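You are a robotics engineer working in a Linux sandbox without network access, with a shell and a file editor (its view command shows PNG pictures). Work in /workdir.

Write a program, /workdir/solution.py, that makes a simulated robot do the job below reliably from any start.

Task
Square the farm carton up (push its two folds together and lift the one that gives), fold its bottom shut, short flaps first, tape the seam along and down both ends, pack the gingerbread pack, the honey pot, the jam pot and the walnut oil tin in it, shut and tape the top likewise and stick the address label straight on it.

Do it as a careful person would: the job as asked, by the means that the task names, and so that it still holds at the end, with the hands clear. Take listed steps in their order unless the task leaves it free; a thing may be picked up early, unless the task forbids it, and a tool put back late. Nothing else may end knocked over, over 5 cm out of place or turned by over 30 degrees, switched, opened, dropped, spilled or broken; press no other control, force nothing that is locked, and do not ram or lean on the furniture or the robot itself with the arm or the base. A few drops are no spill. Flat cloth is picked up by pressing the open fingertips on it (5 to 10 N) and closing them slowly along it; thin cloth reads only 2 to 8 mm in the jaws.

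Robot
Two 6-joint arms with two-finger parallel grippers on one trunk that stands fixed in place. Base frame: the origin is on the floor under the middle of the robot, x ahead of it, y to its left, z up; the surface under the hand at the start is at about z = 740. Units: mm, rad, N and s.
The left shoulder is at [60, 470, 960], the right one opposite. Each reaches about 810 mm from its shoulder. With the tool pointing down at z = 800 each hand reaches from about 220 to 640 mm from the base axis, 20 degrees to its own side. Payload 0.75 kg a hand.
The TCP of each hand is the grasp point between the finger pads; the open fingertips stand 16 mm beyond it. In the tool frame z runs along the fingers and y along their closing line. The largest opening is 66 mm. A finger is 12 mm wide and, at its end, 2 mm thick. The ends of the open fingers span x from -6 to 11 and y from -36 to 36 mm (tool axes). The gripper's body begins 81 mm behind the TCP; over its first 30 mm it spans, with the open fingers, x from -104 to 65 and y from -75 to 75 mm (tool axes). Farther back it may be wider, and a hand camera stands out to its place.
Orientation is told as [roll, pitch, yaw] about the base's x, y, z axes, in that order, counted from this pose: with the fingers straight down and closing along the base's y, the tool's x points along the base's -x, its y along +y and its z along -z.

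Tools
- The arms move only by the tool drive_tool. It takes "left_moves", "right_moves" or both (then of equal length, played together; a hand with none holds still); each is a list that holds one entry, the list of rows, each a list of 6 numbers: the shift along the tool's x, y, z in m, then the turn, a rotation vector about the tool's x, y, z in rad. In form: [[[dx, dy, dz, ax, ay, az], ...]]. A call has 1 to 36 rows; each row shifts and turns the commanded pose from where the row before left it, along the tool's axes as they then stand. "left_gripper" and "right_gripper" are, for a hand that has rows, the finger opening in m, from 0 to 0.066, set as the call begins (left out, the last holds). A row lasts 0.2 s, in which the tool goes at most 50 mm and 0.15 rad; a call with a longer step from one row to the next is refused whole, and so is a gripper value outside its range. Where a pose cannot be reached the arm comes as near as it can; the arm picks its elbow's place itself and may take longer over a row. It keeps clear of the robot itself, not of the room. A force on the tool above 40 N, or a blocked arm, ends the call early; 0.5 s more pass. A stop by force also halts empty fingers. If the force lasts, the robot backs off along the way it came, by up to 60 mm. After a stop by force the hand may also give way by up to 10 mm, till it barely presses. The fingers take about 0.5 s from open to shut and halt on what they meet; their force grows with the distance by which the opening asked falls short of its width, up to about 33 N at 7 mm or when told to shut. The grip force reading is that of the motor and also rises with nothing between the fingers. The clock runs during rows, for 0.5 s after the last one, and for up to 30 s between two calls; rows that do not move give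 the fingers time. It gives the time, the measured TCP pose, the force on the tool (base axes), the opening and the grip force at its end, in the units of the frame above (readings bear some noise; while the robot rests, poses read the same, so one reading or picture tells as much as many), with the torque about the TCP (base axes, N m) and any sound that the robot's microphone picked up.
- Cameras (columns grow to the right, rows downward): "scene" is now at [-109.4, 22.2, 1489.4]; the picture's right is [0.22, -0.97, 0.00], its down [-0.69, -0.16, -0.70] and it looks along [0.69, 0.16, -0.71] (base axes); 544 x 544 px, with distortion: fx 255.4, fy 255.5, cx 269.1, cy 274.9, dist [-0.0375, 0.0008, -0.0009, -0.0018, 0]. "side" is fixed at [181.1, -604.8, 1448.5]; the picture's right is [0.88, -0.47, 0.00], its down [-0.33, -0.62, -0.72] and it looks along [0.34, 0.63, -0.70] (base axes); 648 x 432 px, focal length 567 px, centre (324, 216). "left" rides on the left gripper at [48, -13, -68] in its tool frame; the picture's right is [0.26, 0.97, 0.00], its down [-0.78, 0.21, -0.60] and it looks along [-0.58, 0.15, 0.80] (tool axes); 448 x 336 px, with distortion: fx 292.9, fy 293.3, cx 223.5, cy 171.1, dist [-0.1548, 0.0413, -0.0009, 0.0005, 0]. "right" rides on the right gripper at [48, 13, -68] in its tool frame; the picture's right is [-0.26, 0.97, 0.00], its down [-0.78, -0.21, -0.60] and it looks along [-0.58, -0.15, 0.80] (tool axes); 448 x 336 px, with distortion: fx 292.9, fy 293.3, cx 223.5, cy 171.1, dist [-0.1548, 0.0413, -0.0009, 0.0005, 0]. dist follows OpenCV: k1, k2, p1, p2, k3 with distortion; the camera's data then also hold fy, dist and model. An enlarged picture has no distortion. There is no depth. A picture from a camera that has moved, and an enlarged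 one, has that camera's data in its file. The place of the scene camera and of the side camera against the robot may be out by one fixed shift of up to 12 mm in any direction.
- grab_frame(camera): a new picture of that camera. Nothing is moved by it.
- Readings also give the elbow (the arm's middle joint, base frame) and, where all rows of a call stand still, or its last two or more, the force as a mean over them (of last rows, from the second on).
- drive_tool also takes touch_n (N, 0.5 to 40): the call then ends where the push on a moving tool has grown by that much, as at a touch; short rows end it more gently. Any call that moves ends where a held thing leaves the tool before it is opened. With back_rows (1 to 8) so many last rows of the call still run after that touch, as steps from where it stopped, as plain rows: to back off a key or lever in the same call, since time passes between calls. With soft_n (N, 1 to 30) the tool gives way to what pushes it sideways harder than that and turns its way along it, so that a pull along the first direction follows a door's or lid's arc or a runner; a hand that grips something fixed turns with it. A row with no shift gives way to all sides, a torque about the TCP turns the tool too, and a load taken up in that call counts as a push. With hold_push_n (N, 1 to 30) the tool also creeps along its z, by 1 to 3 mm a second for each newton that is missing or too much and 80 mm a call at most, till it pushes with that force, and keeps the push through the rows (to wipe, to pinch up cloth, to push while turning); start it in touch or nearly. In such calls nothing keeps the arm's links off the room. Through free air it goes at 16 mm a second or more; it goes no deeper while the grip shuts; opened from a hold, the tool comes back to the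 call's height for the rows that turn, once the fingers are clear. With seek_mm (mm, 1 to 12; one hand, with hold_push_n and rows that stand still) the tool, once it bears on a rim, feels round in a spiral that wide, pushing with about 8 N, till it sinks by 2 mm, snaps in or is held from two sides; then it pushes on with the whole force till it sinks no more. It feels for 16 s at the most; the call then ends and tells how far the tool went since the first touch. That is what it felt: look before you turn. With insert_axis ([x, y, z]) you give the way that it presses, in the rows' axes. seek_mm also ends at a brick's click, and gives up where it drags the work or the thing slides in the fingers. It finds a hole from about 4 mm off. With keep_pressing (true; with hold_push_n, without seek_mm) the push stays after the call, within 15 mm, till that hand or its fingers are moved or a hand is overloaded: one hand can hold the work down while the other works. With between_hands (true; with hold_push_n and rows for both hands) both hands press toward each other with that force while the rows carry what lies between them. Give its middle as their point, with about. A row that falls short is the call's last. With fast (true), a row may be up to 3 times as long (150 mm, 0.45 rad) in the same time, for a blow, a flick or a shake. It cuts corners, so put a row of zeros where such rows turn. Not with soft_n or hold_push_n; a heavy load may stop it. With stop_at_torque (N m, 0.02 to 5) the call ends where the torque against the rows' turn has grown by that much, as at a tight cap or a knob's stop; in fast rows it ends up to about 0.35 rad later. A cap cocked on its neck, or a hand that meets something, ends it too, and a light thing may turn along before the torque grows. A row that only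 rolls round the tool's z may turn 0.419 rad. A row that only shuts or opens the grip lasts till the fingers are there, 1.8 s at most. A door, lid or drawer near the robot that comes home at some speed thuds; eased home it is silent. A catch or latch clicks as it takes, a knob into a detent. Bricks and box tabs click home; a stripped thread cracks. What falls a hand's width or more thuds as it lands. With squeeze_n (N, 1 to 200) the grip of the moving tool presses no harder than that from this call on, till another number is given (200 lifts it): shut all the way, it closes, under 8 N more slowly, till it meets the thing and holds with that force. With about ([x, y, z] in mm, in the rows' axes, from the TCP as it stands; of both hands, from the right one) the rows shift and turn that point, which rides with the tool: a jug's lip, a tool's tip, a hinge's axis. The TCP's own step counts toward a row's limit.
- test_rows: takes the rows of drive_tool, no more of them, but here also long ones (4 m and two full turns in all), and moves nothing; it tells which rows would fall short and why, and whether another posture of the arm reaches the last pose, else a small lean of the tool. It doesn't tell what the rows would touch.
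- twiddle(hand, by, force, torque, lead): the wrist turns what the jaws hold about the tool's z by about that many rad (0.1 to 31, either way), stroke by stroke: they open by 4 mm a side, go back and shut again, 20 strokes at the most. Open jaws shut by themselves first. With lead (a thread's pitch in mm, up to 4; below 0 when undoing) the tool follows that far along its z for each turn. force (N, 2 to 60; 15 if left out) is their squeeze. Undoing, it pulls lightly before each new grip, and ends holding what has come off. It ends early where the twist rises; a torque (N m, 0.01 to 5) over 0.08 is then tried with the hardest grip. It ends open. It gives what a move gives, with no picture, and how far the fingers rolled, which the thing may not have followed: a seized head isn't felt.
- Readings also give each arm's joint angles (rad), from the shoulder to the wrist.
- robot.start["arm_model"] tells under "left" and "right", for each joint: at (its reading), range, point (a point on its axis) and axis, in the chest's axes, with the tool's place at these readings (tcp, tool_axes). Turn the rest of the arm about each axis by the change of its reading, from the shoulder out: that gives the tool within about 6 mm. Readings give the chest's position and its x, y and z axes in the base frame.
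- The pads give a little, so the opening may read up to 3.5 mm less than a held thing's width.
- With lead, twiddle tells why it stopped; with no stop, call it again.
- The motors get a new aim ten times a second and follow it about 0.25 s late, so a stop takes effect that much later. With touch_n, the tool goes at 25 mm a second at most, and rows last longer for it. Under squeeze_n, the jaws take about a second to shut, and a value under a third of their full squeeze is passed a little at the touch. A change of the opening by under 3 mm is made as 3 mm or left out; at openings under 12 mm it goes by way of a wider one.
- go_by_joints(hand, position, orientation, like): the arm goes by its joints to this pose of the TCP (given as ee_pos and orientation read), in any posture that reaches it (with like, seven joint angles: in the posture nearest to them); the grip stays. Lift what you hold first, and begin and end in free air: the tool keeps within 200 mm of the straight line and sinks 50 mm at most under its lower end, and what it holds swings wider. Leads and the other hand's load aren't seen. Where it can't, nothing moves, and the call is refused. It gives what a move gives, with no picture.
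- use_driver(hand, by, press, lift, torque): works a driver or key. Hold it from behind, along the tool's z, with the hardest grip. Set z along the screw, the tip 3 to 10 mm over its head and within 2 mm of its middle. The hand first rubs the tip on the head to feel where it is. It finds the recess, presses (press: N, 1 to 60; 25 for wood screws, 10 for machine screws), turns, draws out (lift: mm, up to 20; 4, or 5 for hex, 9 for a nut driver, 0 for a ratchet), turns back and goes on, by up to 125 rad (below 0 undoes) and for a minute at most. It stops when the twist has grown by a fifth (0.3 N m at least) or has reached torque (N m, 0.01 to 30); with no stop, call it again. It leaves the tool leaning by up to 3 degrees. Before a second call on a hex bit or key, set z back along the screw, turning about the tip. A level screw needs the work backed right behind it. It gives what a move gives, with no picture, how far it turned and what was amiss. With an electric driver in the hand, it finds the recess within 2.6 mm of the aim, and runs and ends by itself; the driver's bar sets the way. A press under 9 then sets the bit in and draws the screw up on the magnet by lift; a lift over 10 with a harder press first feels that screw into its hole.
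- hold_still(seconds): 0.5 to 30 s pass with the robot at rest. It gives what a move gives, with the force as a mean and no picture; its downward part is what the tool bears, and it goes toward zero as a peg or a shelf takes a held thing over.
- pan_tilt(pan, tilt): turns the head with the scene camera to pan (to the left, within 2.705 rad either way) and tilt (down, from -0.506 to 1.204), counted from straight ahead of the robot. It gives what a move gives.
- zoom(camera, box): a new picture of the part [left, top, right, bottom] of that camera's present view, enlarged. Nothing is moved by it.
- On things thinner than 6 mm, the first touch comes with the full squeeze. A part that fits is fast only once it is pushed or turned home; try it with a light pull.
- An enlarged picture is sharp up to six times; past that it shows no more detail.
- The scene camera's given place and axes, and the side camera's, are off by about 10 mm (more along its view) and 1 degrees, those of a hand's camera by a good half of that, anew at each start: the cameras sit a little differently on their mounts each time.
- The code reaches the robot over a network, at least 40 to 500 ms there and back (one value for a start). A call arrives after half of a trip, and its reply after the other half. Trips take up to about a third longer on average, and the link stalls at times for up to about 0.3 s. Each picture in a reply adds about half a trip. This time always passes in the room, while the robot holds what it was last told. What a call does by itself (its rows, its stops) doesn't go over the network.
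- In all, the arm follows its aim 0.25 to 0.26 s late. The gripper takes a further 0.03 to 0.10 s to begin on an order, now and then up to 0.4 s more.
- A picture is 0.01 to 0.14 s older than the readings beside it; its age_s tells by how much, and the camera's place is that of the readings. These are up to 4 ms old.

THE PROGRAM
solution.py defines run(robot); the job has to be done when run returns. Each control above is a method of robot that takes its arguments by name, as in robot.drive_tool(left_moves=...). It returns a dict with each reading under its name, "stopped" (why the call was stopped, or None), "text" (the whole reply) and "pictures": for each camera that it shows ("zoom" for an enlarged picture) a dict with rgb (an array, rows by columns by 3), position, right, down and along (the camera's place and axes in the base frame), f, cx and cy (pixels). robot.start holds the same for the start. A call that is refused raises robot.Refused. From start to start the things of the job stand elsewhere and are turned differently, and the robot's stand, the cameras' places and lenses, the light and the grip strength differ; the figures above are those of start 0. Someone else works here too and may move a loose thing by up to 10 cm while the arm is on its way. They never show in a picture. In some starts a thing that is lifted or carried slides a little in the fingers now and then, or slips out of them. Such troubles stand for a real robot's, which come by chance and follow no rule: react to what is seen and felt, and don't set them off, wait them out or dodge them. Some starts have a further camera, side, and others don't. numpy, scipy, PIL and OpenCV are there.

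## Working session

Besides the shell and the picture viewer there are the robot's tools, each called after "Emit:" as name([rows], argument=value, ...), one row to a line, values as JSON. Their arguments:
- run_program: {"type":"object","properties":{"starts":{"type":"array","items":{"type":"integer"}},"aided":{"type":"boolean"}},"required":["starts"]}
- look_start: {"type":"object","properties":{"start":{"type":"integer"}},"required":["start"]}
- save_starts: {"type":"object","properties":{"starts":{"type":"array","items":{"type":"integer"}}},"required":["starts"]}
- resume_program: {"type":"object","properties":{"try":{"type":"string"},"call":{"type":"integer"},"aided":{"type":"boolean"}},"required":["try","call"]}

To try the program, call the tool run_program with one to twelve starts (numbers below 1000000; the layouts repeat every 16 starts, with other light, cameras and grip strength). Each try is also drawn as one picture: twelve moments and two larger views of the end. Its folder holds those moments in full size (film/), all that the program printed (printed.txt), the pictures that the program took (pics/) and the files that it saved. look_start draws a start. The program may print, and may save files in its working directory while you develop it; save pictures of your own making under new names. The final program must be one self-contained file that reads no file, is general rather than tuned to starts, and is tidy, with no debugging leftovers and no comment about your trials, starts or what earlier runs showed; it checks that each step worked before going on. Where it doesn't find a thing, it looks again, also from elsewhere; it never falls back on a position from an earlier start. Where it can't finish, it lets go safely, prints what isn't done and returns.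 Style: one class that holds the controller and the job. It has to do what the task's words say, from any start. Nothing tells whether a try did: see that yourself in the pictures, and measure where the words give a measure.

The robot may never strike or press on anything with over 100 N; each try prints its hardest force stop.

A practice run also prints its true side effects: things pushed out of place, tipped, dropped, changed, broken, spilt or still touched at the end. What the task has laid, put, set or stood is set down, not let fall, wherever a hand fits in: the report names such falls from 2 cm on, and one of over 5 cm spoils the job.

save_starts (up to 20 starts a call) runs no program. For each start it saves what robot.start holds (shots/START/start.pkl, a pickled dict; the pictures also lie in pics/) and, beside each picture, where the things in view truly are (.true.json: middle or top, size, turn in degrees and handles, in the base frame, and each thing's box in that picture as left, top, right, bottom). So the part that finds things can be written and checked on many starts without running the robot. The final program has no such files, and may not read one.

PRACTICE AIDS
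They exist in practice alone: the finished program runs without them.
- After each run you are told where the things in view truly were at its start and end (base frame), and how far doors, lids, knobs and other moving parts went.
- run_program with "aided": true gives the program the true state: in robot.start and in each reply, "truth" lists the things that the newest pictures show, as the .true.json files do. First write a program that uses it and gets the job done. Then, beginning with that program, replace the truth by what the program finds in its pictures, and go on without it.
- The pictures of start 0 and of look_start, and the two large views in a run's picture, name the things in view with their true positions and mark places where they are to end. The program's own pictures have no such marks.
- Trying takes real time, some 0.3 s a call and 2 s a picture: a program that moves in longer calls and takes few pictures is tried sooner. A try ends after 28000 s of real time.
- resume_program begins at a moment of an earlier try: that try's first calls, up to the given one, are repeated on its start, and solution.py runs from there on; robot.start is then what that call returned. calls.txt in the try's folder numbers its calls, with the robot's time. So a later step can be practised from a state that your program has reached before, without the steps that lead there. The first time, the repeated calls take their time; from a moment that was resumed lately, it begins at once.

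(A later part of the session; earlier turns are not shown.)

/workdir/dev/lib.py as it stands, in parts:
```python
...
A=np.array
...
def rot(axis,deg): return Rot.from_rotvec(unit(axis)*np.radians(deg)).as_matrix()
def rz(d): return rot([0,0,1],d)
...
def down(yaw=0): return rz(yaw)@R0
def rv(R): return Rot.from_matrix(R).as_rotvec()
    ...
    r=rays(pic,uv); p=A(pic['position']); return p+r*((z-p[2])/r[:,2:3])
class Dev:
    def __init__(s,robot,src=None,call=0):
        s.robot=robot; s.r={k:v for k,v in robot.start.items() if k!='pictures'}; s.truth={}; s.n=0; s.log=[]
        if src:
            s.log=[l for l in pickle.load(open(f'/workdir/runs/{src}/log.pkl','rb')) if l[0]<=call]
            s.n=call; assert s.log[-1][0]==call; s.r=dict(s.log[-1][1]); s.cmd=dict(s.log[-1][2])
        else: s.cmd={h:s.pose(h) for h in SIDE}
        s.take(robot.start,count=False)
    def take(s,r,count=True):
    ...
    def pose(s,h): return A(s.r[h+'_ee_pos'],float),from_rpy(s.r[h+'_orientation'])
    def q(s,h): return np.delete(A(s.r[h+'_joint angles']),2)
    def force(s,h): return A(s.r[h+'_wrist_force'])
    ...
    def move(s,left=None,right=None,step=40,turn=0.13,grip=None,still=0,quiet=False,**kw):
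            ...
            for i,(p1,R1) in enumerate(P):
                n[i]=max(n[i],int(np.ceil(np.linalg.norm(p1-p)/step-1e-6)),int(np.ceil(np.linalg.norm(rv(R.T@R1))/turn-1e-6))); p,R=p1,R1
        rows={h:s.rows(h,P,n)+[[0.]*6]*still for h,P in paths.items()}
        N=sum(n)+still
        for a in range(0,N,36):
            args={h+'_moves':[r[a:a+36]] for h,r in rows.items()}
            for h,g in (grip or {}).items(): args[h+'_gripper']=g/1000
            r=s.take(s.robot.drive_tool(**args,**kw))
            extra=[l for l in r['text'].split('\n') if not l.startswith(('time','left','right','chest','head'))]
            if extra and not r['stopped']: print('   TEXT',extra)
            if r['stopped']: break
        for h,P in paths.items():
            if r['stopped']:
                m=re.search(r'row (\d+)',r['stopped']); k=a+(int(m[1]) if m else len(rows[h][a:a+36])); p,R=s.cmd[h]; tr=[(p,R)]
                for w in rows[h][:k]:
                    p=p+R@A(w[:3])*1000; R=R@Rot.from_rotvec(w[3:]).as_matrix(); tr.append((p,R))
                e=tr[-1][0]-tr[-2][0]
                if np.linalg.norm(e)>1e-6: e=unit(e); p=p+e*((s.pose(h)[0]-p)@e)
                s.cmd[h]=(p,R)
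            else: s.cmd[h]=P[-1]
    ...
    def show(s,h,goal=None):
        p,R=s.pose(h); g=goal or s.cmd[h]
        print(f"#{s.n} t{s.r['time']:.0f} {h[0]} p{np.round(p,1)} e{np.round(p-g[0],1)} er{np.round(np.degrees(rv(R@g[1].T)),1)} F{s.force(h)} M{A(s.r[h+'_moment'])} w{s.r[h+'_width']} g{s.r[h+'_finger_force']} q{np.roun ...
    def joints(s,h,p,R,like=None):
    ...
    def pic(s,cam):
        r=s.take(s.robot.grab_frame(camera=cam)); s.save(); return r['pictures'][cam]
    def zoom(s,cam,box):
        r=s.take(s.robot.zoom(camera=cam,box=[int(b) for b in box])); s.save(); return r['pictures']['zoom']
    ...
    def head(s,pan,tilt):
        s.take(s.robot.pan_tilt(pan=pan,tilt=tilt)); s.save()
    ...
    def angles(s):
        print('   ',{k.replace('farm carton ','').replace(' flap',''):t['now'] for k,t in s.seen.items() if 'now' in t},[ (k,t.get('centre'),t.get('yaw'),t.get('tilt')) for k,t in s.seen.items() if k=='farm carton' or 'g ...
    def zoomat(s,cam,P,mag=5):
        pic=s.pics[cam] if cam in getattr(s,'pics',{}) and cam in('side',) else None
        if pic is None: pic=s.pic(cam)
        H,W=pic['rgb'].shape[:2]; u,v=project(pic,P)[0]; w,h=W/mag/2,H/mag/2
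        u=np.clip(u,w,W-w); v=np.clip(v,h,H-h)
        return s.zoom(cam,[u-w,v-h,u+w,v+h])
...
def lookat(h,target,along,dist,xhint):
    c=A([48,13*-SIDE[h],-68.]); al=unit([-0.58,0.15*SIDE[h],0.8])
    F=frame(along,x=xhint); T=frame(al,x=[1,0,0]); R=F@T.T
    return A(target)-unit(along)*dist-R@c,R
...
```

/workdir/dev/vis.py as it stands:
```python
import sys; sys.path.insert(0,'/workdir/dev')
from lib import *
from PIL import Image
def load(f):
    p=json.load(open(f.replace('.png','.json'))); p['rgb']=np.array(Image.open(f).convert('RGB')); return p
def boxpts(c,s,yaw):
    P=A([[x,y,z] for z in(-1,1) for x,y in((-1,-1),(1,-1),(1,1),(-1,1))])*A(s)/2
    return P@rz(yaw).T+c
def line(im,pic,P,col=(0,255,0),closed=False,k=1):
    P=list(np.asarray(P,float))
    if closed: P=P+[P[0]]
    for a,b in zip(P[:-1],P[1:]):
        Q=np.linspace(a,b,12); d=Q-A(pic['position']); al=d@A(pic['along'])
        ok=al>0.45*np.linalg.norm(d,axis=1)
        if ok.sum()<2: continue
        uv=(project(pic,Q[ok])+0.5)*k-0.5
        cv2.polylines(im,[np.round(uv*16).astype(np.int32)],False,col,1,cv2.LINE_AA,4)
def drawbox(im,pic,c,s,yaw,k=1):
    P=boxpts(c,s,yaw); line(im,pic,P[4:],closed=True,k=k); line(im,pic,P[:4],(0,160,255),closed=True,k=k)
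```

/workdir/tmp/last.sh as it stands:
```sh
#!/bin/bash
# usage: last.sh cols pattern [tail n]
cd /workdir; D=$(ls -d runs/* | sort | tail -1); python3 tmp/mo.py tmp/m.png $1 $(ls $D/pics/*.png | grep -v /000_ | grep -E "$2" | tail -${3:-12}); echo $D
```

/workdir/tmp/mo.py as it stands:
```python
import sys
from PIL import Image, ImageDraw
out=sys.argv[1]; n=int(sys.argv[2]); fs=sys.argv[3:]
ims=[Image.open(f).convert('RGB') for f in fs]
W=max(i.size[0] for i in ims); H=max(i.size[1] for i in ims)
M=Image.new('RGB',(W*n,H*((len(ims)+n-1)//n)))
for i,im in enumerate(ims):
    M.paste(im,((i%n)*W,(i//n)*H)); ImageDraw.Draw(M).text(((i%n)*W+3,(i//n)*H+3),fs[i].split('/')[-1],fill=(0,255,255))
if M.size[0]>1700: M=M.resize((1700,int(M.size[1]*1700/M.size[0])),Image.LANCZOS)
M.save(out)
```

Emit:
run_program(starts=[12], aided=true)

```text
start 12: the program ran to its end; ended at 26 s after 22 calls; force stops 2, the hardest at 40 N; side effects: fp label feed is still touched; picture: runs/008_start12/film.png
truly, at the start (base frame, mm): farm carton middle [400.0, -40.0, 742.0], turned -90.0 degrees; gingerbread pack middle [360.0, 322.0, 761.0], turned -69.0 degrees; farm carton inside top [350.0, -40.0, 823.0], turned -90.0 degrees; honey pot middle [310.0, -380.0, 769.0], turned -90.0 degrees; jam pot middle [384.0, -382.0, 769.0], turned -62.0 degrees; walnut oil tin middle [252.0, 181.0, 774.0], turned 102.0 degrees; address label middle [498.0, 200.0, 815.0], turned -90.0 degrees; label feeder middle [531.0, 200.0, 777.0], turned -90.0 degrees; farm carton left wall middle [400.0, -10.0, 748.0], turned to 2.0 degrees (shut 90.0, open 0.0); farm carton left bottom flap middle [308.0, -10.0, 748.0], turned to 0.0 degrees (shut 90.0, open 0.0);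 farm carton left top flap middle [492.0, -10.0, 748.0], turned to 0.0 degrees (shut 90.0, open 0.0); farm carton front bottom flap middle [304.0, -40.0, 742.0], turned to 0.0 degrees (shut 90.0, open 0.0); farm carton front top flap middle [496.0, -40.0, 742.0], turned to 0.0 degrees (shut 90.0, open 0.0); farm carton back bottom flap middle [304.0, -200.0, 751.0], turned to 0.0 degrees (shut 90.0, open 0.0); farm carton back wall middle [400.0, -200.0, 751.0], turned to 178.0 degrees (shut 90.0, open 0.0); farm carton back top flap middle [496.0, -200.0, 751.0], turned to 0.0 degrees (shut 90.0, open 0.0)
truly, at the end (base frame, mm): farm carton middle [419.0, -28.0, 742.0], turned -89.0 degrees; gingerbread pack middle [360.0, 322.0, 761.0], turned -69.0 degrees; farm carton inside top [370.0, -29.0, 824.0], turned -89.0 degrees; honey pot middle [310.0, -380.0, 769.0], turned -90.0 degrees; jam pot middle [384.0, -382.0, 769.0], turned -62.0 degrees; walnut oil tin middle [252.0, 181.0, 774.0], turned 102.0 degrees; address label middle [499.0, 200.0, 815.0], turned -90.0 degrees; farm carton left wall middle [419.0, 2.0, 748.0], turned to 2.0 degrees (shut 90.0, open 0.0); farm carton left top flap middle [511.0, 4.0, 748.0], turned to 0.1 degrees (shut 90.0, open 0.0); farm carton left bottom flap middle [326.0, 1.0, 748.0], turned to 0.1 degrees (shut 90.0, open 0.0); label feeder middle [532.0, 200.0, 777.0], turned -90.0 degrees; farm carton front top flap middle [516.0, -26.0, 742.0], turned to 0.1 degrees (shut 90.0, open 0.0); farm carton front bottom flap middle [323.0, -29.0, 742.0], turned to -0.0 degrees (shut 90.0, open 0.0); red tape gun middle [419.0, -513.0, 769.0], turned 5.0 degrees; farm carton right wall middle [423.0, -218.0, 745.0], turned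 to 2.0 degrees (shut 90.0, open 0.0); farm carton back wall middle [422.0, -187.0, 751.0], turned to 178.0 degrees (shut 90.0, open 0.0)
truly, parts that move: farm carton left wall turns from 90 (shut) to 0 (open) degrees: 2 at the start, 2 to 2.1 on the way, 2 at the end; farm carton left bottom flap turns from 90 (shut) to 0 (open) degrees: 0 at the start, 0 to 0.1 on the way, 0.1 at the end; farm carton left top flap turns from 90 (shut) to 0 (open) degrees: 0 at the start, 0 to 0.1 on the way, 0.1 at the end; farm carton front bottom flap turns from 90 (shut) to 0 (open) degrees: 0 at the start, 0 to 0 on the way, -0 at the end; farm carton front top flap turns from 90 (shut) to 0 (open) degrees: 0 at the start, 0 to 0.1 on the way, 0.1 at the end; farm carton back bottom flap turns from 90 (shut) to 0 (open) degrees: 0 at the start, 0 to 0 on the way, 0 at the end; farm carton back wall turns from 90 (shut) to 0 (open) degrees: 178 at the start, 178 to 178 on the way, 178 at the end; farm carton back top flap turns from 90 (shut) to 0 (open) degrees: 0 at the start, 0 to 0 on the way, 0 at the end
 top': 0.0, 'left bottom': 0.0, 'back top': 0.0, 'back bottom': 0.0, 'front top': 0.1} [('farm carton', [403.0, -40.0, 744.0], -92.0, 1)]
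#13 t16 r p[ 402.  -306.3  812.2] e[  2.  -32.6 -15.2] er[-2.4  1.7  0.4] F[  0.7 -30.1  -2.9] M[0.08 0.12 0.43] w65.9 g0.0 q[ 0.38  0.36  1.99  0.19  0.78 -1.33]
    {'right wall': 2.0, 'left wall': 2.0, 'back wall': 178.0, 'left top': 0.0, 'right bottom': -0.0, 'left bottom': 0.0, 'back top': 0.0, 'front top': 0.1, 'back bottom': 0.0} [('farm carton', [404.0, -35.0, 758.0], -91.0, 8)]
#15 t19 r p[ 414.7 -295.3  858.5] e[ 14.7 -59.6 -22.9] er[-3.4  0.6  0.4] F[2.5 1.8 1.7] M[-0.13  0.23  0.08] w65.9 g0.1 q[ 0.4   0.29  1.9   0.14  0.92 -1.26]
   STOPPED stopped in row 8 (right hand): the force on the tool passed its limit at 40 N (the readings are from after the stop); the commanded pose is now the me
    {'right wall': 2.0, 'left wall': 2.0, 'back wall': 178.0, 'left top': 0.0, 'right bottom': -0.0, 'left bottom': 0.0, 'back top': 0.0, 'front top': 0.1, 'back bottom': 0.0} [('farm carton', [410.0, -31.0, 771.0], -90.0, 15)]
   TEXT ['stops so far: 1, the hardest at 40 N']
#17 t21 r p[ 422.5 -280.   875. ] e[ 22.5 -92.9 -28.4] er[-6.3  0.3  2.5] F[-11.7 -33.8   7.5] M[0.02 0.27 0.96] w65.9 g0.2 q[ 0.45  0.31  1.8   0.07  1.02 -1.2 ]
    {'right wall': 2.0, 'left wall': 2.1, 'back wall': 178.0, 'left top': 0.0, 'right bottom': -0.0, 'left bottom': 0.0, 'back top': 0.0, 'front top': 0.1, 'back bottom': 0.0} [('farm carton', [417.0, -22.0, 775.0], -90.0, 18)]
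#19 t22 r p[ 426.9 -279.8  873.7] e[ 26.9   2.2 -18. ] er[-7.3  0.4  2.6] F[6.3 1.6 0. ] M[-0.18  0.2   0.05] w65.9 g0.0 q[ 0.46  0.32  1.78  0.05  1.03 -1.19]
   STOPPED stopped in row 3 (right hand): the force on the tool passed its limit at 40 N (the readings are from after the stop); the commanded pose is now the me
    {'right wall': 2.0, 'left wall': 2.0, 'back wall': 178.0, 'left top': 0.0, 'right bottom': -0.0, 'left bottom': 0.0, 'back top': 0.0, 'front top': 0.1} [('farm carton', [419.0, -21.0, 775.0], -89.0, 18)]
   TEXT ['stops so far: 2, the hardest at 40 N']
#21 t26 r p[ 429.8 -355.   897.8] e[ 29.8   7.  -13.9] er[-6.9  0.8  2.5] F[ 8.1  3.4 -3.5] M[ 0.02 -0.29 -0.03] w65.9 g0.0 q[ 0.27  0.22  1.84  0.06  1.08 -1.37]
    {'left wall': 2.0, 'left top': 0.1, 'left bottom': 0.1, 'front top': 0.1, 'front bottom': -0.0, 'right wall': 2.0, 'back wall': 178.0} [('farm carton', [419.0, -28.0, 742.0], -89.0, 0), ('red tape gun', [419.0, -513.0, 769.0], 5.0, 0)]
```

```bash
/workdir/tmp/last.sh 3 'right|zoom|left' 9
```

```text
runs/008_start12
```

View /workdir/tmp/m.png

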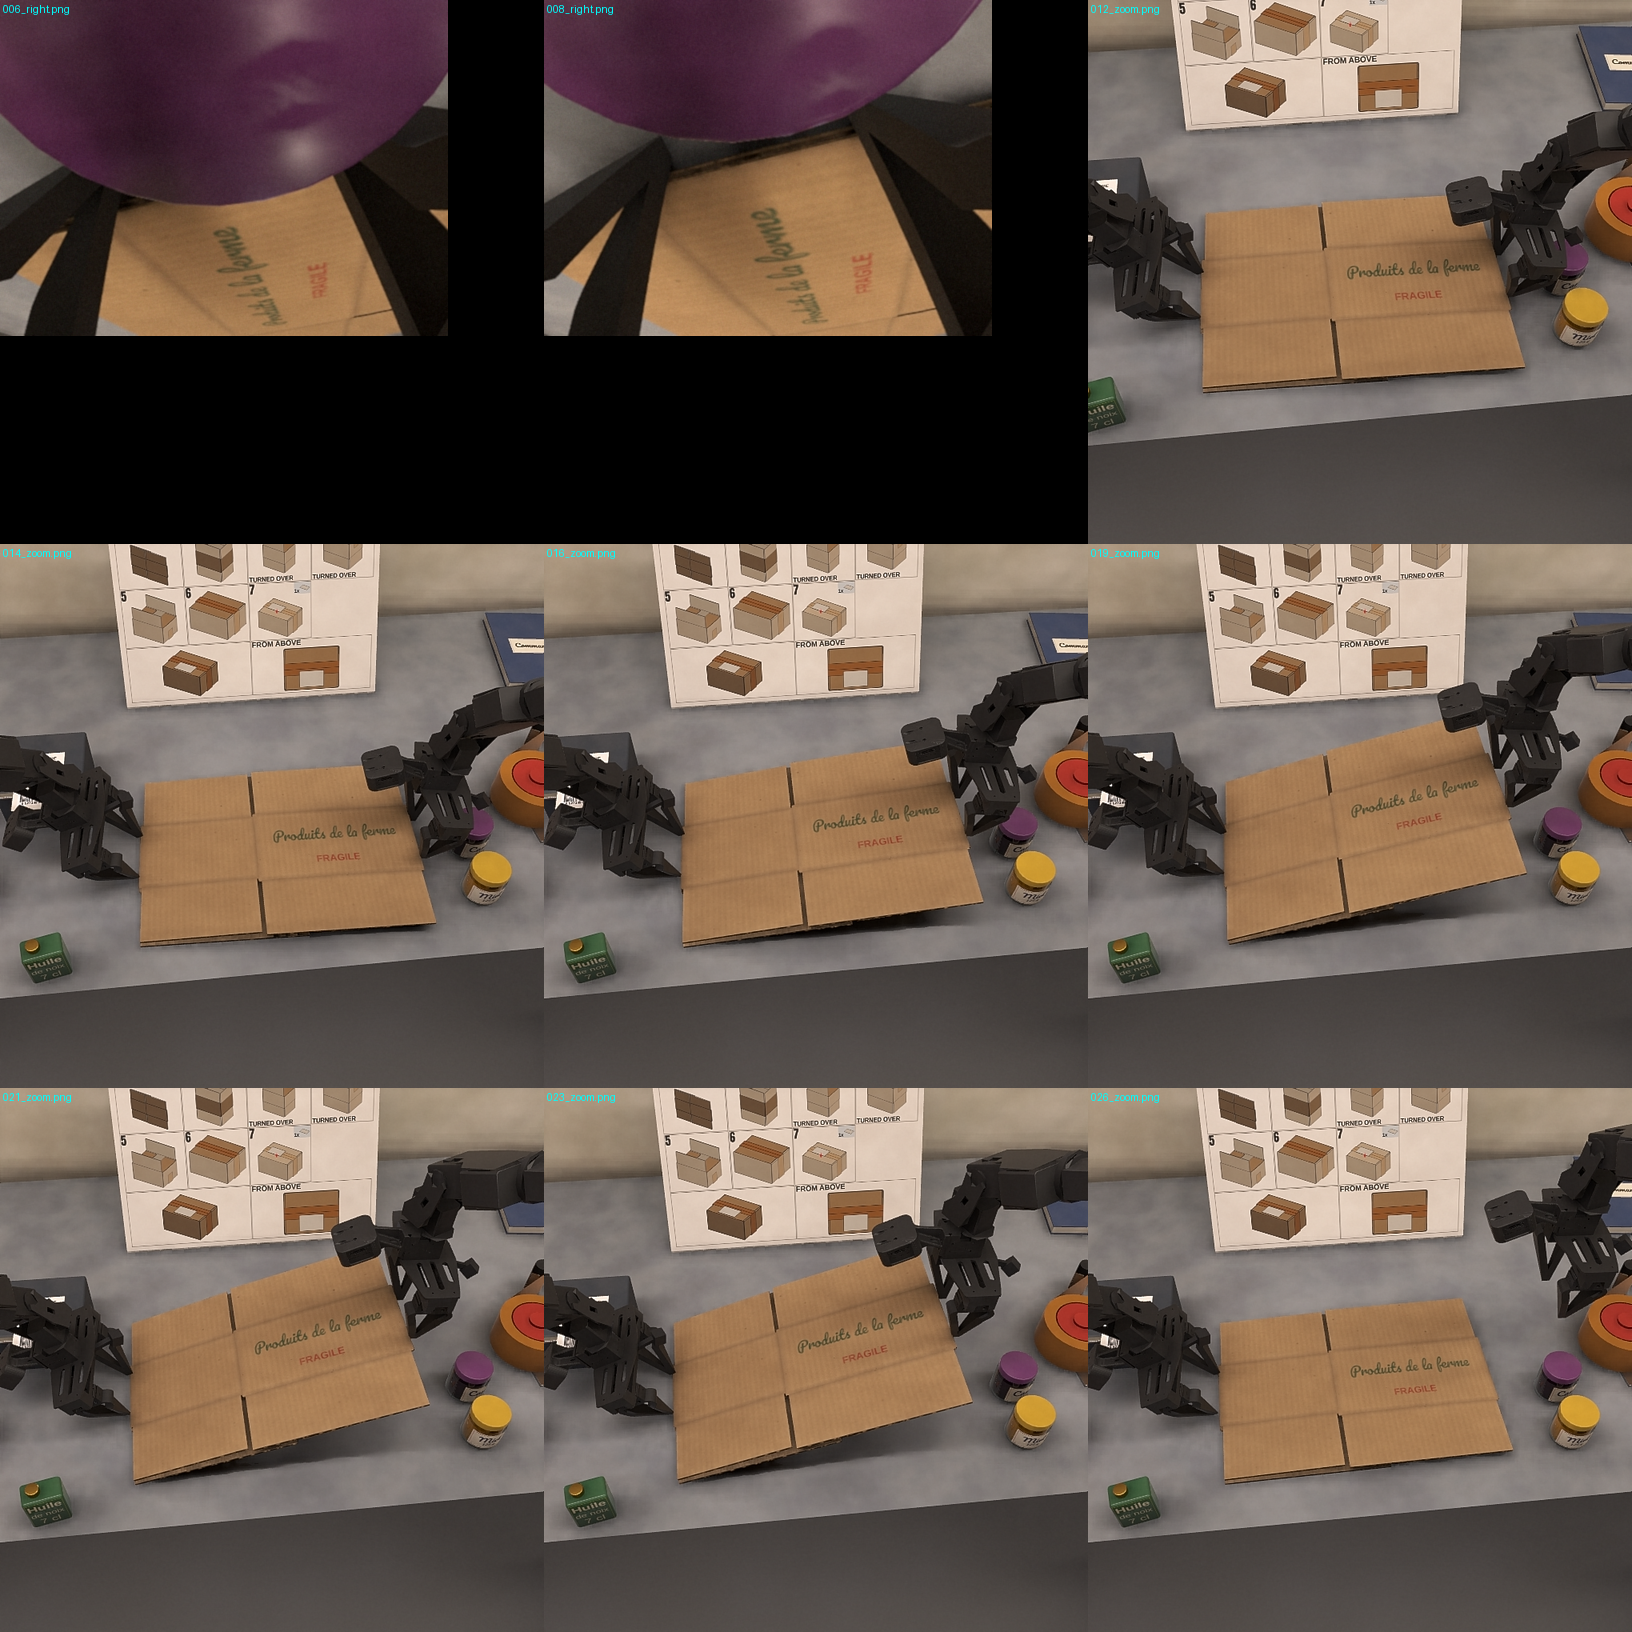

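```bash
cd /workdir; head -22 runs/008_start12/printed.txt | cut -c1-200 | grep '^#'
dev/mk <<'E'
def run(robot):
    d=Dev(robot)
    d.head(-0.1,0.9)
    # start 9: front wall centre (438,39) yaw -104
    C=rz(-14); o=A([438,39,740.]); W=lambda x,y,z:o+C@A([x,y,z])
    d.move(left=lookat('left',W(-135,105,5),C@A([1,-0.25,-0.9]),170,[0,0,-1]),right=lookat('right',W(-135,-265,5),C@A([1,0.25,-0.9]),170,[0,0,-1]),still=2)
    d.zoomat('left',W(-135,100,5),3); d.zoomat('right',W(-135,-260,5),3)
    d.move(left=lookat('left',W(-50,110,5),C@A([0.3,-1,-1]),170,[0,0,-1]),right=lookat('right',W(-50,-270,5),C@A([0.3,1,-1]),170,[0,0,-1]),still=2)
    d.zoomat('left',W(-50,110,5),3); d.zoomat('right',W(-50,-270,5),3)
E
```

```text
#2 t4 l p[402.5  98.1 883.6] e[2.5 0.1 9.7] er[-0.5 -0.8 -0.6] F[ 2.7 -1.5  4.1] M[ 0.05  0.14 -0.17] w65.9 g0.1 q[0.67 0.42 1.68 0.6  0.77 1.84]
#2 t4 r p[ 400.5 -332.   880.7] e[0.5 2.8 4.9] er[ 0.7 -0.4 -0.1] F[1.6 0.5 4. ] M[-0.08  0.25  0.07] w65.9 g0.1 q[ 0.29  0.16  2.01  0.22  0.92 -1.41]
#3 t6 l p[403.3  96.2 787. ] e[ 3.3 -1.8  8.1] er[-0.7 -0.4 -0.1] F[ 2.  -0.7  4.6] M[ 0.04  0.22 -0.15] w65.9 g0.0 q[0.67 0.62 1.73 0.8  0.59 1.6 ]
#3 t6 r p[ 403.  -331.2  785. ] e[3.  3.6 4.2] er[ 0.9 -0.5 -0.1] F[1.5 0.2 4. ] M[-0.08  0.32  0.11] w65.9 g0.0 q[ 0.29  0.39  2.08  0.3   0.64 -1.52]
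#4 t8 l p[401.5  97.3 759.8] e[ 1.5 -0.7  7.9] er[-0.5 -0.3 -0.4] F[-3.9  5.6  8.4] M[ 0.06  0.4  -0.31] w65.9 g0.0 q[0.67 0.68 1.73 0.86 0.55 1.52]
#4 t8 r p[ 402.4 -331.4  757.9] e[2.4 3.4 4.1] er[ 0.9 -0.5 -0.1] F[ 1.3 -0.6  6.5] M[-0.1   0.14  0.08] w65.9 g0.0 q[ 0.29  0.46  2.08  0.34  0.56 -1.57]
#6 t10 l p[406.9  85.5 760.4] e[6.9 5.5 8.5] er[-0.4 -0.3  0.8] F[-6.5 14.2 10. ] M[-0.04  0.06  0.17] w65.9 g0.0 q[0.69 0.7  1.68 0.83 0.55 1.6 ]
#6 t10 r p[ 402.8 -319.2  757.8] e[ 2.8 -6.4  4. ] er[ 0.4 -0.5  0.2] F[ -7.7 -13.6  11.2] M[0.01 0.04 0.18] w65.9 g0.1 q[ 0.32  0.47  2.07  0.32  0.56 -1.52]
#8 t12 l p[411.7  85.7 760.1] e[11.7 11.7  8.2] er[-0.1 -0.6  1.2] F[-8.7 23.3 14.3] M[0.03 0.03 0.12] w65.7 g0.1 q[0.69 0.71 1.66 0.81 0.55 1.62]
#8 t12 r p[ 402.2 -317.2  757.5] e[  2.2 -19.4   3.7] er[-0.4 -0.1  0.3] F[-15.6 -29.1  18.2] M[-0.11 -0.38  0.21] w65.9 g0.0 q[ 0.34  0.47  2.05  0.29  0.58 -1.48]
#11 t14 r p[ 398.  -315.1  766.4] e[ -2.  -23.1 -14.5] er[-1.4  1.7 -0.2] F[  0.2 -22.6  -6.7] M[ 0.01 -0.62  0.08] w65.9 g0.0 q[ 0.35  0.46  2.04  0.26  0.64 -1.42]
#13 t16 r p[ 402.  -306.3  812.2] e[  2.  -32.6 -15.2] er[-2.4  1.7  0.4] F[  0.7 -30.1  -2.9] M[0.08 0.12 0.43] w65.9 g0.0 q[ 0.38  0.36  1.99  0.19  0.78 -1.33]
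#15 t19 r p[ 414.7 -295.3  858.5] e[ 14.7 -59.6 -22.9] er[-3.4  0.6  0.4] F[2.5 1.8 1.7] M[-0.13  0.23  0.08] w65.9 g0.1 q[ 0.4   0.29  1.9   0.14  0.92 -1.26]
#17 t21 r p[ 422.5 -280.   875. ] e[ 22.5 -92.9 -28.4] er[-6.3  0.3  2.5] F[-11.7 -33.8   7.5] M[0.02 0.27 0.96] w65.9 g0.2 q[ 0.45  0.31  1.8   0.07  1.02 -1.2 ]
```

Emit:
run_program(starts=[9])

```text
start 9: the program ran to its end; ended at 6 s after 11 calls; force stops 1, the hardest at 40 N; side effects: none; picture: runs/009_start9/film.png
truly, at the start (base frame, mm): farm carton middle [438.0, 39.0, 742.0], turned -104.0 degrees; gingerbread pack middle [307.0, 352.0, 761.0], turned -106.0 degrees; farm carton inside top [390.0, 50.0, 823.0], turned -104.0 degrees; honey pot middle [291.0, -316.0, 769.0], turned -117.0 degrees; jam pot middle [568.0, -313.0, 769.0], turned -39.0 degrees; walnut oil tin middle [287.0, 227.0, 774.0], turned 71.0 degrees; address label middle [447.0, 257.0, 815.0], turned -76.0 degrees; farm carton back bottom flap middle [307.0, -94.0, 751.0], turned to 0.0 degrees (shut 90.0, open 0.0); farm carton back wall middle [400.0, -117.0, 751.0], turned to 178.0 degrees (shut 90.0, open 0.0); label feeder middle [479.0, 265.0, 777.0], turned -76.0 degrees; farm carton left bottom flap middle [356.0, 90.0, 748.0], turned to 0.0 degrees (shut 90.0, open 0.0); farm carton front bottom flap middle [345.0, 62.0, 742.0], turned to 0.0 degrees (shut 90.0, open 0.0); farm carton back top flap middle [494.0, -140.0, 751.0], turned to 0.0 degrees (shut 90.0, open 0.0); farm carton left wall middle [446.0, 68.0, 748.0], turned to 2.0 degrees (shut 90.0, open 0.0); farm carton front top flap middle [532.0, 16.0, 742.0], turned to 0.0 degrees (shut 90.0, open 0.0); farm carton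 left top flap middle [535.0, 46.0, 748.0], turned to 0.0 degrees (shut 90.0, open 0.0)
truly, at the end (base frame, mm): farm carton middle [438.0, 39.0, 742.0], turned -104.0 degrees; gingerbread pack middle [307.0, 352.0, 761.0], turned -106.0 degrees; farm carton inside top [390.0, 50.0, 823.0], turned -104.0 degrees; honey pot middle [291.0, -316.0, 769.0], turned -117.0 degrees; jam pot middle [568.0, -313.0, 769.0], turned -39.0 degrees; walnut oil tin middle [296.0, 224.0, 755.0], turned 96.0 degrees; address label middle [474.0, 253.0, 815.0], turned -70.0 degrees; farm carton left bottom flap middle [356.0, 90.0, 748.0], turned to 0.0 degrees (shut 90.0, open 0.0); farm carton right bottom flap middle [303.0, -124.0, 745.0], turned to -0.0 degrees (shut 90.0, open 0.0); farm carton back bottom flap middle [307.0, -94.0, 751.0], turned to 0.0 degrees (shut 90.0, open 0.0); label feeder middle [505.0, 264.0, 777.0], turned -70.0 degrees; farm carton right wall middle [393.0, -146.0, 745.0], turned to 2.0 degrees (shut 90.0, open 0.0); farm carton front bottom flap middle [345.0, 62.0, 742.0], turned to 0.0 degrees (shut 90.0, open 0.0); farm carton left wall middle [446.0, 68.0, 748.0], turned to 2.0 degrees (shut 90.0, open 0.0); farm carton back wall middle [400.0, -117.0, 751.0], turned to 178.0 degrees (shut 90.0, open 0.0); farm carton back top flap middle [494.0, -140.0, 751.0], turned to 0.0 degrees (shut 90.0, open 0.0)
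truly, parts that move: farm carton back bottom flap turns from 90 (shut) to 0 (open) degrees: 0 at the start, 0 to 0 on the way, 0 at the end; farm carton back wall turns from 90 (shut) to 0 (open) degrees: 178 at the start, 178 to 178 on the way, 178 at the end; farm carton left bottom flap turns from 90 (shut) to 0 (open) degrees: 0 at the start, 0 to 0 on the way, 0 at the end; farm carton front bottom flap turns from 90 (shut) to 0 (open) degrees: 0 at the start, 0 to 0 on the way, 0 at the end; farm carton back top flap turns from 90 (shut) to 0 (open) degrees: 0 at the start, 0 to 0 on the way, 0 at the end; farm carton left wall turns from 90 (shut) to 0 (open) degrees: 2 at the start, 2 to 2 on the way, 2 at the end; farm carton front top flap turns from 90 (shut) to 0 (open) degrees: 0 at the start, 0 to 0 on the way, 0 at the end; farm carton left top flap turns from 90 (shut) to 0 (open) degrees: 0 at the start, 0 to 0 on the way, 0 at the end
#2 t3 l p[291.7 195.1 824.5] e[16.8 -9.4 23.9] er[-2.8 -3.4 -0.5] F[ 6.2  2.3 33.7] M[ 1.48 -0.01 -0.08] w65.7 g0.2 q[0.82 0.15 2.33 0.3  0.32 0.02]
#2 t3 r p[ 196.  -171.9  817.6] e[18.4 13.9 17. ] er[-2.   1.5 -0.3] F[ 4.3  7.7 -3.3] M[-0.23  0.08 -0.08] w65.9 g0.0 q[ 1.23  0.14  2.34 -0.32  0.46  1.48]
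#7 t6 l p[360.5 210.9 800. ] e[ 0.4 -3.4 -2.4] er[ 0.7  3.2 14.2] F[ 9.4 -4.  -4.2] M[ 0.07  0.14 -0.11] w62.2 g0.0 q[ 0.57  0.46  1.9   0.39  0.86 -0.98]
#7 t6 r p[ 278.7 -231.   821.1] e[11.1 16.8 18.2] er[ -1.2   1.1 -14.6] F[ 6.5  6.  -3.6] M[-0.09  0.11  0.03] w65.9 g0.1 q[ 0.71  0.15  2.31  0.37  0.57 -0.39]
   STOPPED stopped in row 8 (left hand): the force on the tool passed its limit at 40 N (the readings are from after the stop); the commanded pose is now the mea
```

```bash
/workdir/tmp/last.sh 2 'zoom' 4
```

```text
runs/009_start9
```

View /workdir/tmp/m.png

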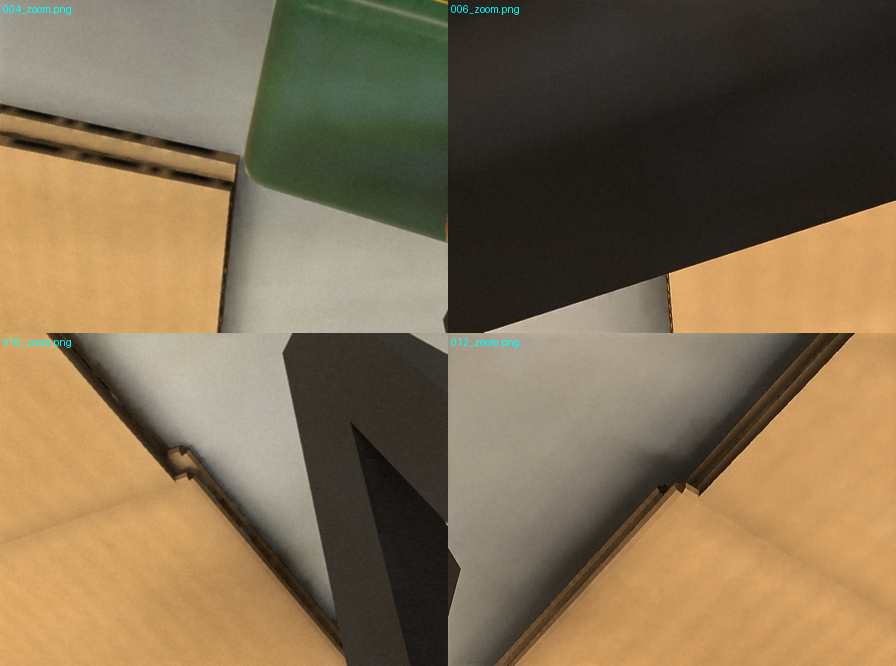

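```bash
cd /workdir; python3 - <<'E'
s=open('dev/lib.py').read()
s=s.replace("""        print('   ',{k.replace('farm carton ','').replace(' flap',''):t['now'] for k,t in s.seen.items() if 'now' in t},[ (k,t.get('centre'),t.get('yaw'),t.get('tilt')) for k,t in s.seen.items() if k=='farm carton' or 'gun' in k or 'tape' in k])""",
"""        t=s.seen.get('farm carton')
        print('   ',' '.join(f"{''.join(w[0] for w in k.split()[2:4])}={t['now']}" for k,t in sorted(s.seen.items()) if 'now' in t),t and (t.get('centre'),t.get('yaw'),t.get('tilt')))""")
s=s.replace("""p{np.round(p,1)} e{np.round(p-g[0],1)} er{np.round(np.degrees(rv(R@g[1].T)),1)} F{s.force(h)} M{A(s.r[h+'_moment'])} w{s.r[h+'_width']} g{s.r[h+'_finger_force']} q{np.round(s.q(h),2)}")""",
"""p{I(p)} e{I(p-g[0])} er{I(np.degrees(rv(R@g[1].T)))} F{I(s.force(h))} w{s.r[h+'_width']}"+(f" q{np.round(s.q(h),1).tolist()}" if getattr(s,'verbose',0) else ''))""")
s=s.replace("class Dev:","def I(v): return '('+','.join(str(int(round(x))) for x in v)+')'\ntip=lambda p,R:(A(p,float)-R[:,2]*16,R)\nclass Dev:")
open('dev/lib.py','w').write(s)
E
dev/mk <<'E'
def run(robot):
    d=Dev(robot)
    d.head(-0.1,0.9)
    x=400
    for tl,tr in ((0,0),(15,-20),(-20,5),(-20,-20)):
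        print('lean',tl,tr)
        RL=rot([1,0,0],-tl)@down(90); RR=rot([1,0,0],tr)@down(-90 if tr>=0 else 90)
        d.move(left=tip([x,88,860],RL),right=tip([x,-328,860],RR),quiet=True)
        d.move(left=tip([x,88,760],RL),right=tip([x,-328,760],RR),step=25,quiet=True)
        d.move(left=tip([x,88,735],RL),right=tip([x,-328,737],RR),step=10,still=1)
        d.move(left=tip([x,60,735],RL),right=tip([x,-300,737],RR),step=5,still=2)
        d.pic('scene'); d.angles()
        d.move(left=tip([x,52,735],RL),right=tip([x,-292,740],RR),step=3,still=5)
        d.pic('scene'); d.angles()
        d.move(right=tip([x,-288,775],RR),step=4,still=5)
        d.pic('scene'); d.angles()
        if d.seen.get('farm carton left wall',{'now':0})['now']>4: break
        d.move(right=tip([x,-310,737],RR),step=10,quiet=True)
        d.move(left=tip([x,88,745],RL),right=tip([x,-328,745],RR),step=10,quiet=True)
        d.move(left=tip([x,88,860],RL),right=tip([x,-328,860],RR),quiet=True)
    d.zoom('scene',[180,190,380,350])
E
```

```text
(no output)
```

Emit:
run_program(starts=[12], aided=true)

```text
start 12: the program ran to its end; ended at 87 s after 50 calls; force stops 1, the hardest at 40 N; side effects: none; picture: runs/010_start12/film.png
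truly, at the start (base frame, mm): farm carton middle [400.0, -40.0, 742.0], turned -90.0 degrees; gingerbread pack middle [360.0, 322.0, 761.0], turned -69.0 degrees; farm carton inside top [350.0, -40.0, 823.0], turned -90.0 degrees; honey pot middle [310.0, -380.0, 769.0], turned -90.0 degrees; jam pot middle [384.0, -382.0, 769.0], turned -62.0 degrees; walnut oil tin middle [252.0, 181.0, 774.0], turned 102.0 degrees; address label middle [498.0, 200.0, 815.0], turned -90.0 degrees; label feeder middle [531.0, 200.0, 777.0], turned -90.0 degrees; farm carton left wall middle [400.0, -10.0, 748.0], turned to 2.0 degrees (shut 90.0, open 0.0); farm carton left bottom flap middle [308.0, -10.0, 748.0], turned to 0.0 degrees (shut 90.0, open 0.0); farm carton left top flap middle [492.0, -10.0, 748.0], turned to 0.0 degrees (shut 90.0, open 0.0); farm carton front bottom flap middle [304.0, -40.0, 742.0], turned to 0.0 degrees (shut 90.0, open 0.0); farm carton front top flap middle [496.0, -40.0, 742.0], turned to 0.0 degrees (shut 90.0, open 0.0); farm carton back bottom flap middle [304.0, -200.0, 751.0], turned to 0.0 degrees (shut 90.0, open 0.0); farm carton back wall middle [400.0, -200.0, 751.0], turned to 178.0 degrees (shut 90.0, open 0.0); farm carton back top flap middle [496.0, -200.0, 751.0], turned to 0.0 degrees (shut 90.0, open 0.0)
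truly, at the end (base frame, mm): farm carton middle [411.0, -46.0, 742.0], turned -91.0 degrees; gingerbread pack middle [360.0, 322.0, 761.0], turned -69.0 degrees; farm carton inside top [361.0, -45.0, 823.0], turned -91.0 degrees; honey pot middle [310.0, -380.0, 769.0], turned -90.0 degrees; jam pot middle [385.0, -383.0, 769.0], turned -62.0 degrees; walnut oil tin middle [252.0, 181.0, 774.0], turned 102.0 degrees; address label middle [498.0, 200.0, 815.0], turned -90.0 degrees; farm carton right wall middle [407.0, -236.0, 745.0], turned to 2.0 degrees (shut 90.0, open 0.0); farm carton left wall middle [411.0, -16.0, 748.0], turned to 2.0 degrees (shut 90.0, open 0.0); farm carton back wall middle [408.0, -206.0, 751.0], turned to 178.0 degrees (shut 90.0, open 0.0); label feeder middle [531.0, 200.0, 777.0], turned -90.0 degrees; farm carton left bottom flap middle [319.0, -14.0, 748.0], turned to 0.0 degrees (shut 90.0, open 0.0); farm carton right top flap middle [499.0, -238.0, 745.0], turned to 0.0 degrees (shut 90.0, open 0.0); farm carton left top flap middle [504.0, -18.0, 748.0], turned to 0.0 degrees (shut 90.0, open 0.0); red tape gun middle [419.0, -513.0, 769.0], turned 5.0 degrees; farm carton back bottom flap middle [311.0, -204.0, 751.0], turned to 0.1 degrees (shut 90.0, open 0.0)
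truly, parts that move: farm carton left wall turns from 90 (shut) to 0 (open) degrees: 2 at the start, 2 to 2.1 on the way, 2 at the end; farm carton left bottom flap turns from 90 (shut) to 0 (open) degrees: 0 at the start, 0 to 0 on the way, 0 at the end; farm carton left top flap turns from 90 (shut) to 0 (open) degrees: 0 at the start, 0 to 0 on the way, 0 at the end; farm carton front bottom flap turns from 90 (shut) to 0 (open) degrees: 0 at the start, 0 to 0.1 on the way, 0.1 at the end; farm carton front top flap turns from 90 (shut) to 0 (open) degrees: 0 at the start, 0 to 0.2 on the way, 0.2 at the end; farm carton back bottom flap turns from 90 (shut) to 0 (open) degrees: 0 at the start, 0 to 0.1 on the way, 0.1 at the end; farm carton back wall turns from 90 (shut) to 0 (open) degrees: 178 at the start, 177.9 to 178 on the way, 178 at the end; farm carton back top flap turns from 90 (shut) to 0 (open) degrees: 0 at the start, 0 to 0.1 on the way, 0.1 at the end
rdest at 40 N']
   TEXT ['stops so far: 1, the hardest at 40 N']
   TEXT ['stops so far: 1, the hardest at 40 N']
lean -20 5
   TEXT ['stops so far: 1, the hardest at 40 N']
   TEXT ['stops so far: 1, the hardest at 40 N']
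   TEXT ['stops so far: 1, the hardest at 40 N']
#28 t51 l p(412,99,766) e(12,16,16) er(1,-1,1) F(2,-3,3) w65.9
#28 t51 r p(404,-345,762) e(4,-16,9) er(-1,0,1) F(1,2,4) w65.9
   TEXT ['stops so far: 1, the hardest at 40 N']
#29 t54 l p(414,74,762) e(14,20,12) er(1,0,2) F(-12,17,2) w65.9
#29 t54 r p(401,-321,759) e(1,-20,6) er(-1,0,1) F(-5,-5,3) w65.9
    bb=0.1 bt=0.1 bw=178.0 fb=0.0 ft=0.2 lb=0.0 lt=0.0 lw=2.0 ([408.0, -41.0, 742.0], -91.0, 0)
   TEXT ['stops so far: 1, the hardest at 40 N']
#31 t56 l p(416,72,761) e(16,25,11) er(2,0,1) F(-14,23,6) w65.9
#31 t56 r p(402,-320,760) e(2,-27,4) er(-1,0,1) F(-6,-11,2) w65.9
    bb=0.1 bt=0.1 bw=178.0 fb=0.0 ft=0.2 lb=0.0 lt=0.0 lw=2.0 ([410.0, -40.0, 742.0], -92.0, 0)
   TEXT ['stops so far: 1, the hardest at 40 N']
#33 t60 r p(397,-319,783) e(-3,-29,-8) er(-2,2,0) F(1,-9,-7) w65.9
    bb=0.1 bt=0.1 bw=178.0 fb=0.0 ft=0.2 lb=0.0 lt=0.0 lw=2.0 ([409.0, -41.0, 748.0], -92.0, 3)
   TEXT ['stops so far: 1, the hardest at 40 N']
   TEXT ['stops so far: 1, the hardest at 40 N']
   TEXT ['stops so far: 1, the hardest at 40 N']
lean -20 -20
   TEXT ['stops so far: 1, the hardest at 40 N']
   TEXT ['stops so far: 1, the hardest at 40 N']
   TEXT ['stops so far: 1, the hardest at 40 N']
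#40 t73 l p(412,98,767) e(12,15,17) er(1,-1,1) F(2,-2,3) w65.9
#40 t73 r p(402,-339,761) e(2,-16,9) er(-1,0,1) F(0,0,4) w65.9
   TEXT ['stops so far: 1, the hardest at 40 N']
#41 t76 l p(413,74,762) e(13,19,12) er(1,0,2) F(-12,18,2) w65.9
#41 t76 r p(401,-314,758) e(1,-19,6) er(-1,0,1) F(-5,-4,2) w65.9
    bb=0.1 bt=0.1 bw=178.0 fb=0.1 ft=0.2 lb=0.0 lt=0.0 lw=2.0 ([411.0, -40.0, 742.0], -91.0, 0)
   TEXT ['stops so far: 1, the hardest at 40 N']
#43 t78 l p(416,72,761) e(16,25,11) er(2,0,1) F(-12,24,5) w65.9
#43 t78 r p(401,-314,759) e(1,-28,4) er(-2,1,1) F(-6,-13,2) w65.9
    bb=0.1 bt=0.1 bw=178.0 fb=0.1 ft=0.2 lb=0.0 lt=0.0 lw=2.0 ([413.0, -41.0, 742.0], -92.0, 0)
   TEXT ['stops so far: 1, the hardest at 40 N']
#45 t82 r p(396,-304,782) e(-4,-22,-8) er(-2,1,1) F(0,-1,-6) w65.9
    bb=0.1 bt=0.1 bw=178.0 fb=0.1 ft=0.2 lb=0.0 lt=0.0 lw=2.0 ([411.0, -45.0, 742.0], -91.0, 0)
   TEXT ['stops so far: 1, the hardest at 40 N']
   TEXT ['stops so far: 1, the hardest at 40 N']
   TEXT ['stops so far: 1, the hardest at 40 N']
```

```bash
cd /workdir; grep -v TEXT runs/010_start12/printed.txt | head -28 | cut -c1-220; python3 - <<'E'
import pickle
L=pickle.load(open('/workdir/runs/010_start12/log.pkl','rb'))
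for n,r,c in L:
    if r.get('stopped'): print(n,r['stopped'])
s=open('/workdir/dev/lib.py').read()
s=s.replace("('time','left','right','chest','head')","('time','left','right','chest','head','stops so far')")
s=s.replace("            if r['stopped']:\n                m=re","            if r['stopped'] and 'now the measured' in r['stopped']: s.cmd[h]=s.pose(h)\n            elif r['stopped']:\n                m=re")
open('/workdir/dev/lib.py','w').write(s)
E
```

```text
lean 0 0
#4 t8 l p(403,86,759) e(3,-2,8) er(-1,-1,0) F(0,0,4) w65.9
#4 t8 r p(403,-325,757) e(3,3,4) er(1,0,0) F(2,0,5) w65.9
#5 t10 l p(411,80,758) e(11,20,7) er(2,0,2) F(1,-1,2) w65.9
#5 t10 r p(400,-318,756) e(0,-18,3) er(-1,1,1) F(1,1,6) w65.2
   STOPPED stopped in row 8 (left hand): the force on the tool passed its limit at 40 N (the readings are from after the stop); the commanded pose is now the mea
    bb=0.0 bt=0.0 bw=177.9 fb=0.0 ft=0.1 lb=0.0 lt=0.0 lw=2.1 ([407.0, -38.0, 742.0], -92.0, 0)
#7 t12 l p(414,79,760) e(14,27,8) er(2,0,1) F(-11,17,1) w65.9
#7 t12 r p(399,-319,757) e(-1,-27,1) er(-2,1,0) F(-4,-10,0) w65.7
    bb=0.0 bt=0.0 bw=177.9 fb=0.0 ft=0.1 lb=0.0 lt=0.0 lw=2.1 ([409.0, -39.0, 743.0], -92.0, 0)
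#9 t16 r p(397,-317,783) e(-3,-29,-8) er(-2,2,0) F(0,-8,-7) w65.9
    bb=0.0 bt=0.0 bw=177.9 fb=0.0 ft=0.2 lb=0.0 lt=0.0 lw=2.1 ([409.0, -39.0, 750.0], -93.0, 4)
lean 15 -20
#16 t29 l p(412,110,768) e(12,18,17) er(1,0,2) F(1,-1,3) w65.9
#16 t29 r p(403,-340,760) e(3,-17,8) er(-1,0,1) F(0,0,4) w65.9
#17 t32 l p(412,86,764) e(12,21,13) er(1,0,2) F(-8,8,2) w65.9
#17 t32 r p(402,-315,758) e(2,-20,6) er(-1,0,1) F(-5,-5,2) w65.9
    bb=0.1 bt=0.1 bw=178.0 fb=0.0 ft=0.2 lb=0.0 lt=0.0 lw=2.0 ([410.0, -41.0, 742.0], -92.0, 0)
#19 t34 l p(415,82,763) e(15,26,12) er(2,0,1) F(-9,13,4) w65.9
#19 t34 r p(401,-311,760) e(1,-24,5) er(-1,0,1) F(-7,-8,4) w65.9
    bb=0.1 bt=0.1 bw=178.0 fb=0.0 ft=0.2 lb=0.0 lt=0.0 lw=2.0 ([411.0, -40.0, 742.0], -92.0, 0)
#21 t38 r p(397,-305,782) e(-3,-22,-8) er(-2,2,1) F(0,-1,-6) w65.9
    bb=0.1 bt=0.1 bw=178.0 fb=0.0 ft=0.2 lb=0.0 lt=0.0 lw=2.0 ([408.0, -44.0, 742.0], -92.0, 0)
lean -20 5
#28 t51 l p(412,99,766) e(12,16,16) er(1,-1,1) F(2,-3,3) w65.9
#28 t51 r p(404,-345,762) e(4,-16,9) er(-1,0,1) F(1,2,4) w65.9
#29 t54 l p(414,74,762) e(14,20,12) er(1,0,2) F(-12,17,2) w65.9
#29 t54 r p(401,-321,759) e(1,-20,6) er(-1,0,1) F(-5,-5,3) w65.9
5 stopped in row 8 (left hand): the force on the tool passed its limit at 40 N (the readings are from after the stop); the commanded pose is now the measured one
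```

```bash
cd /workdir; dev/mk <<'E'
def run(robot):
    d=Dev(robot)
    d.head(-0.1,0.9)
    C=rz(-8); o=A([355,1,740.]); W=lambda x,y,z:o+C@A([x,y,z])
    RL=C@rot([1,0,0],-40)@down(-179); RR=C@rot([1,0,0],30)@down(0)
    d.move(left=[(A([340,200,1000.]),down(-90)),tip(W(0,130,120),RL)],right=tip(W(-10,-290,120),RR),grip={'left':0,'right':0},quiet=True)
    d.move(left=tip(W(0,130,20),RL),right=tip(W(-10,-290,20),RR),step=25,quiet=True)
    d.move(left=tip(W(0,130,-8),RL),right=tip(W(-10,-290,1),RR),step=10,still=1)
    d.move(left=tip(W(0,110,-8),RL),right=tip(W(-10,-270,1),RR),step=5,still=2)
    d.zoomat('scene',W(0,-80,30),3); d.angles()
    d.move(left=tip(W(0,100,-8),RL),right=tip(W(-10,-258,1),RR),step=3,still=3)
    d.pic('scene'); d.angles()
    for y,z in ((-250,10),(-242,30),(-234,45),(-228,55)):
        d.move(right=tip(W(-10,y,z),RR),step=4,still=4)
        d.pic('scene'); d.angles()
    d.zoomat('scene',W(0,-80,30),3); d.angles()
E
```

```text
(no output)
```

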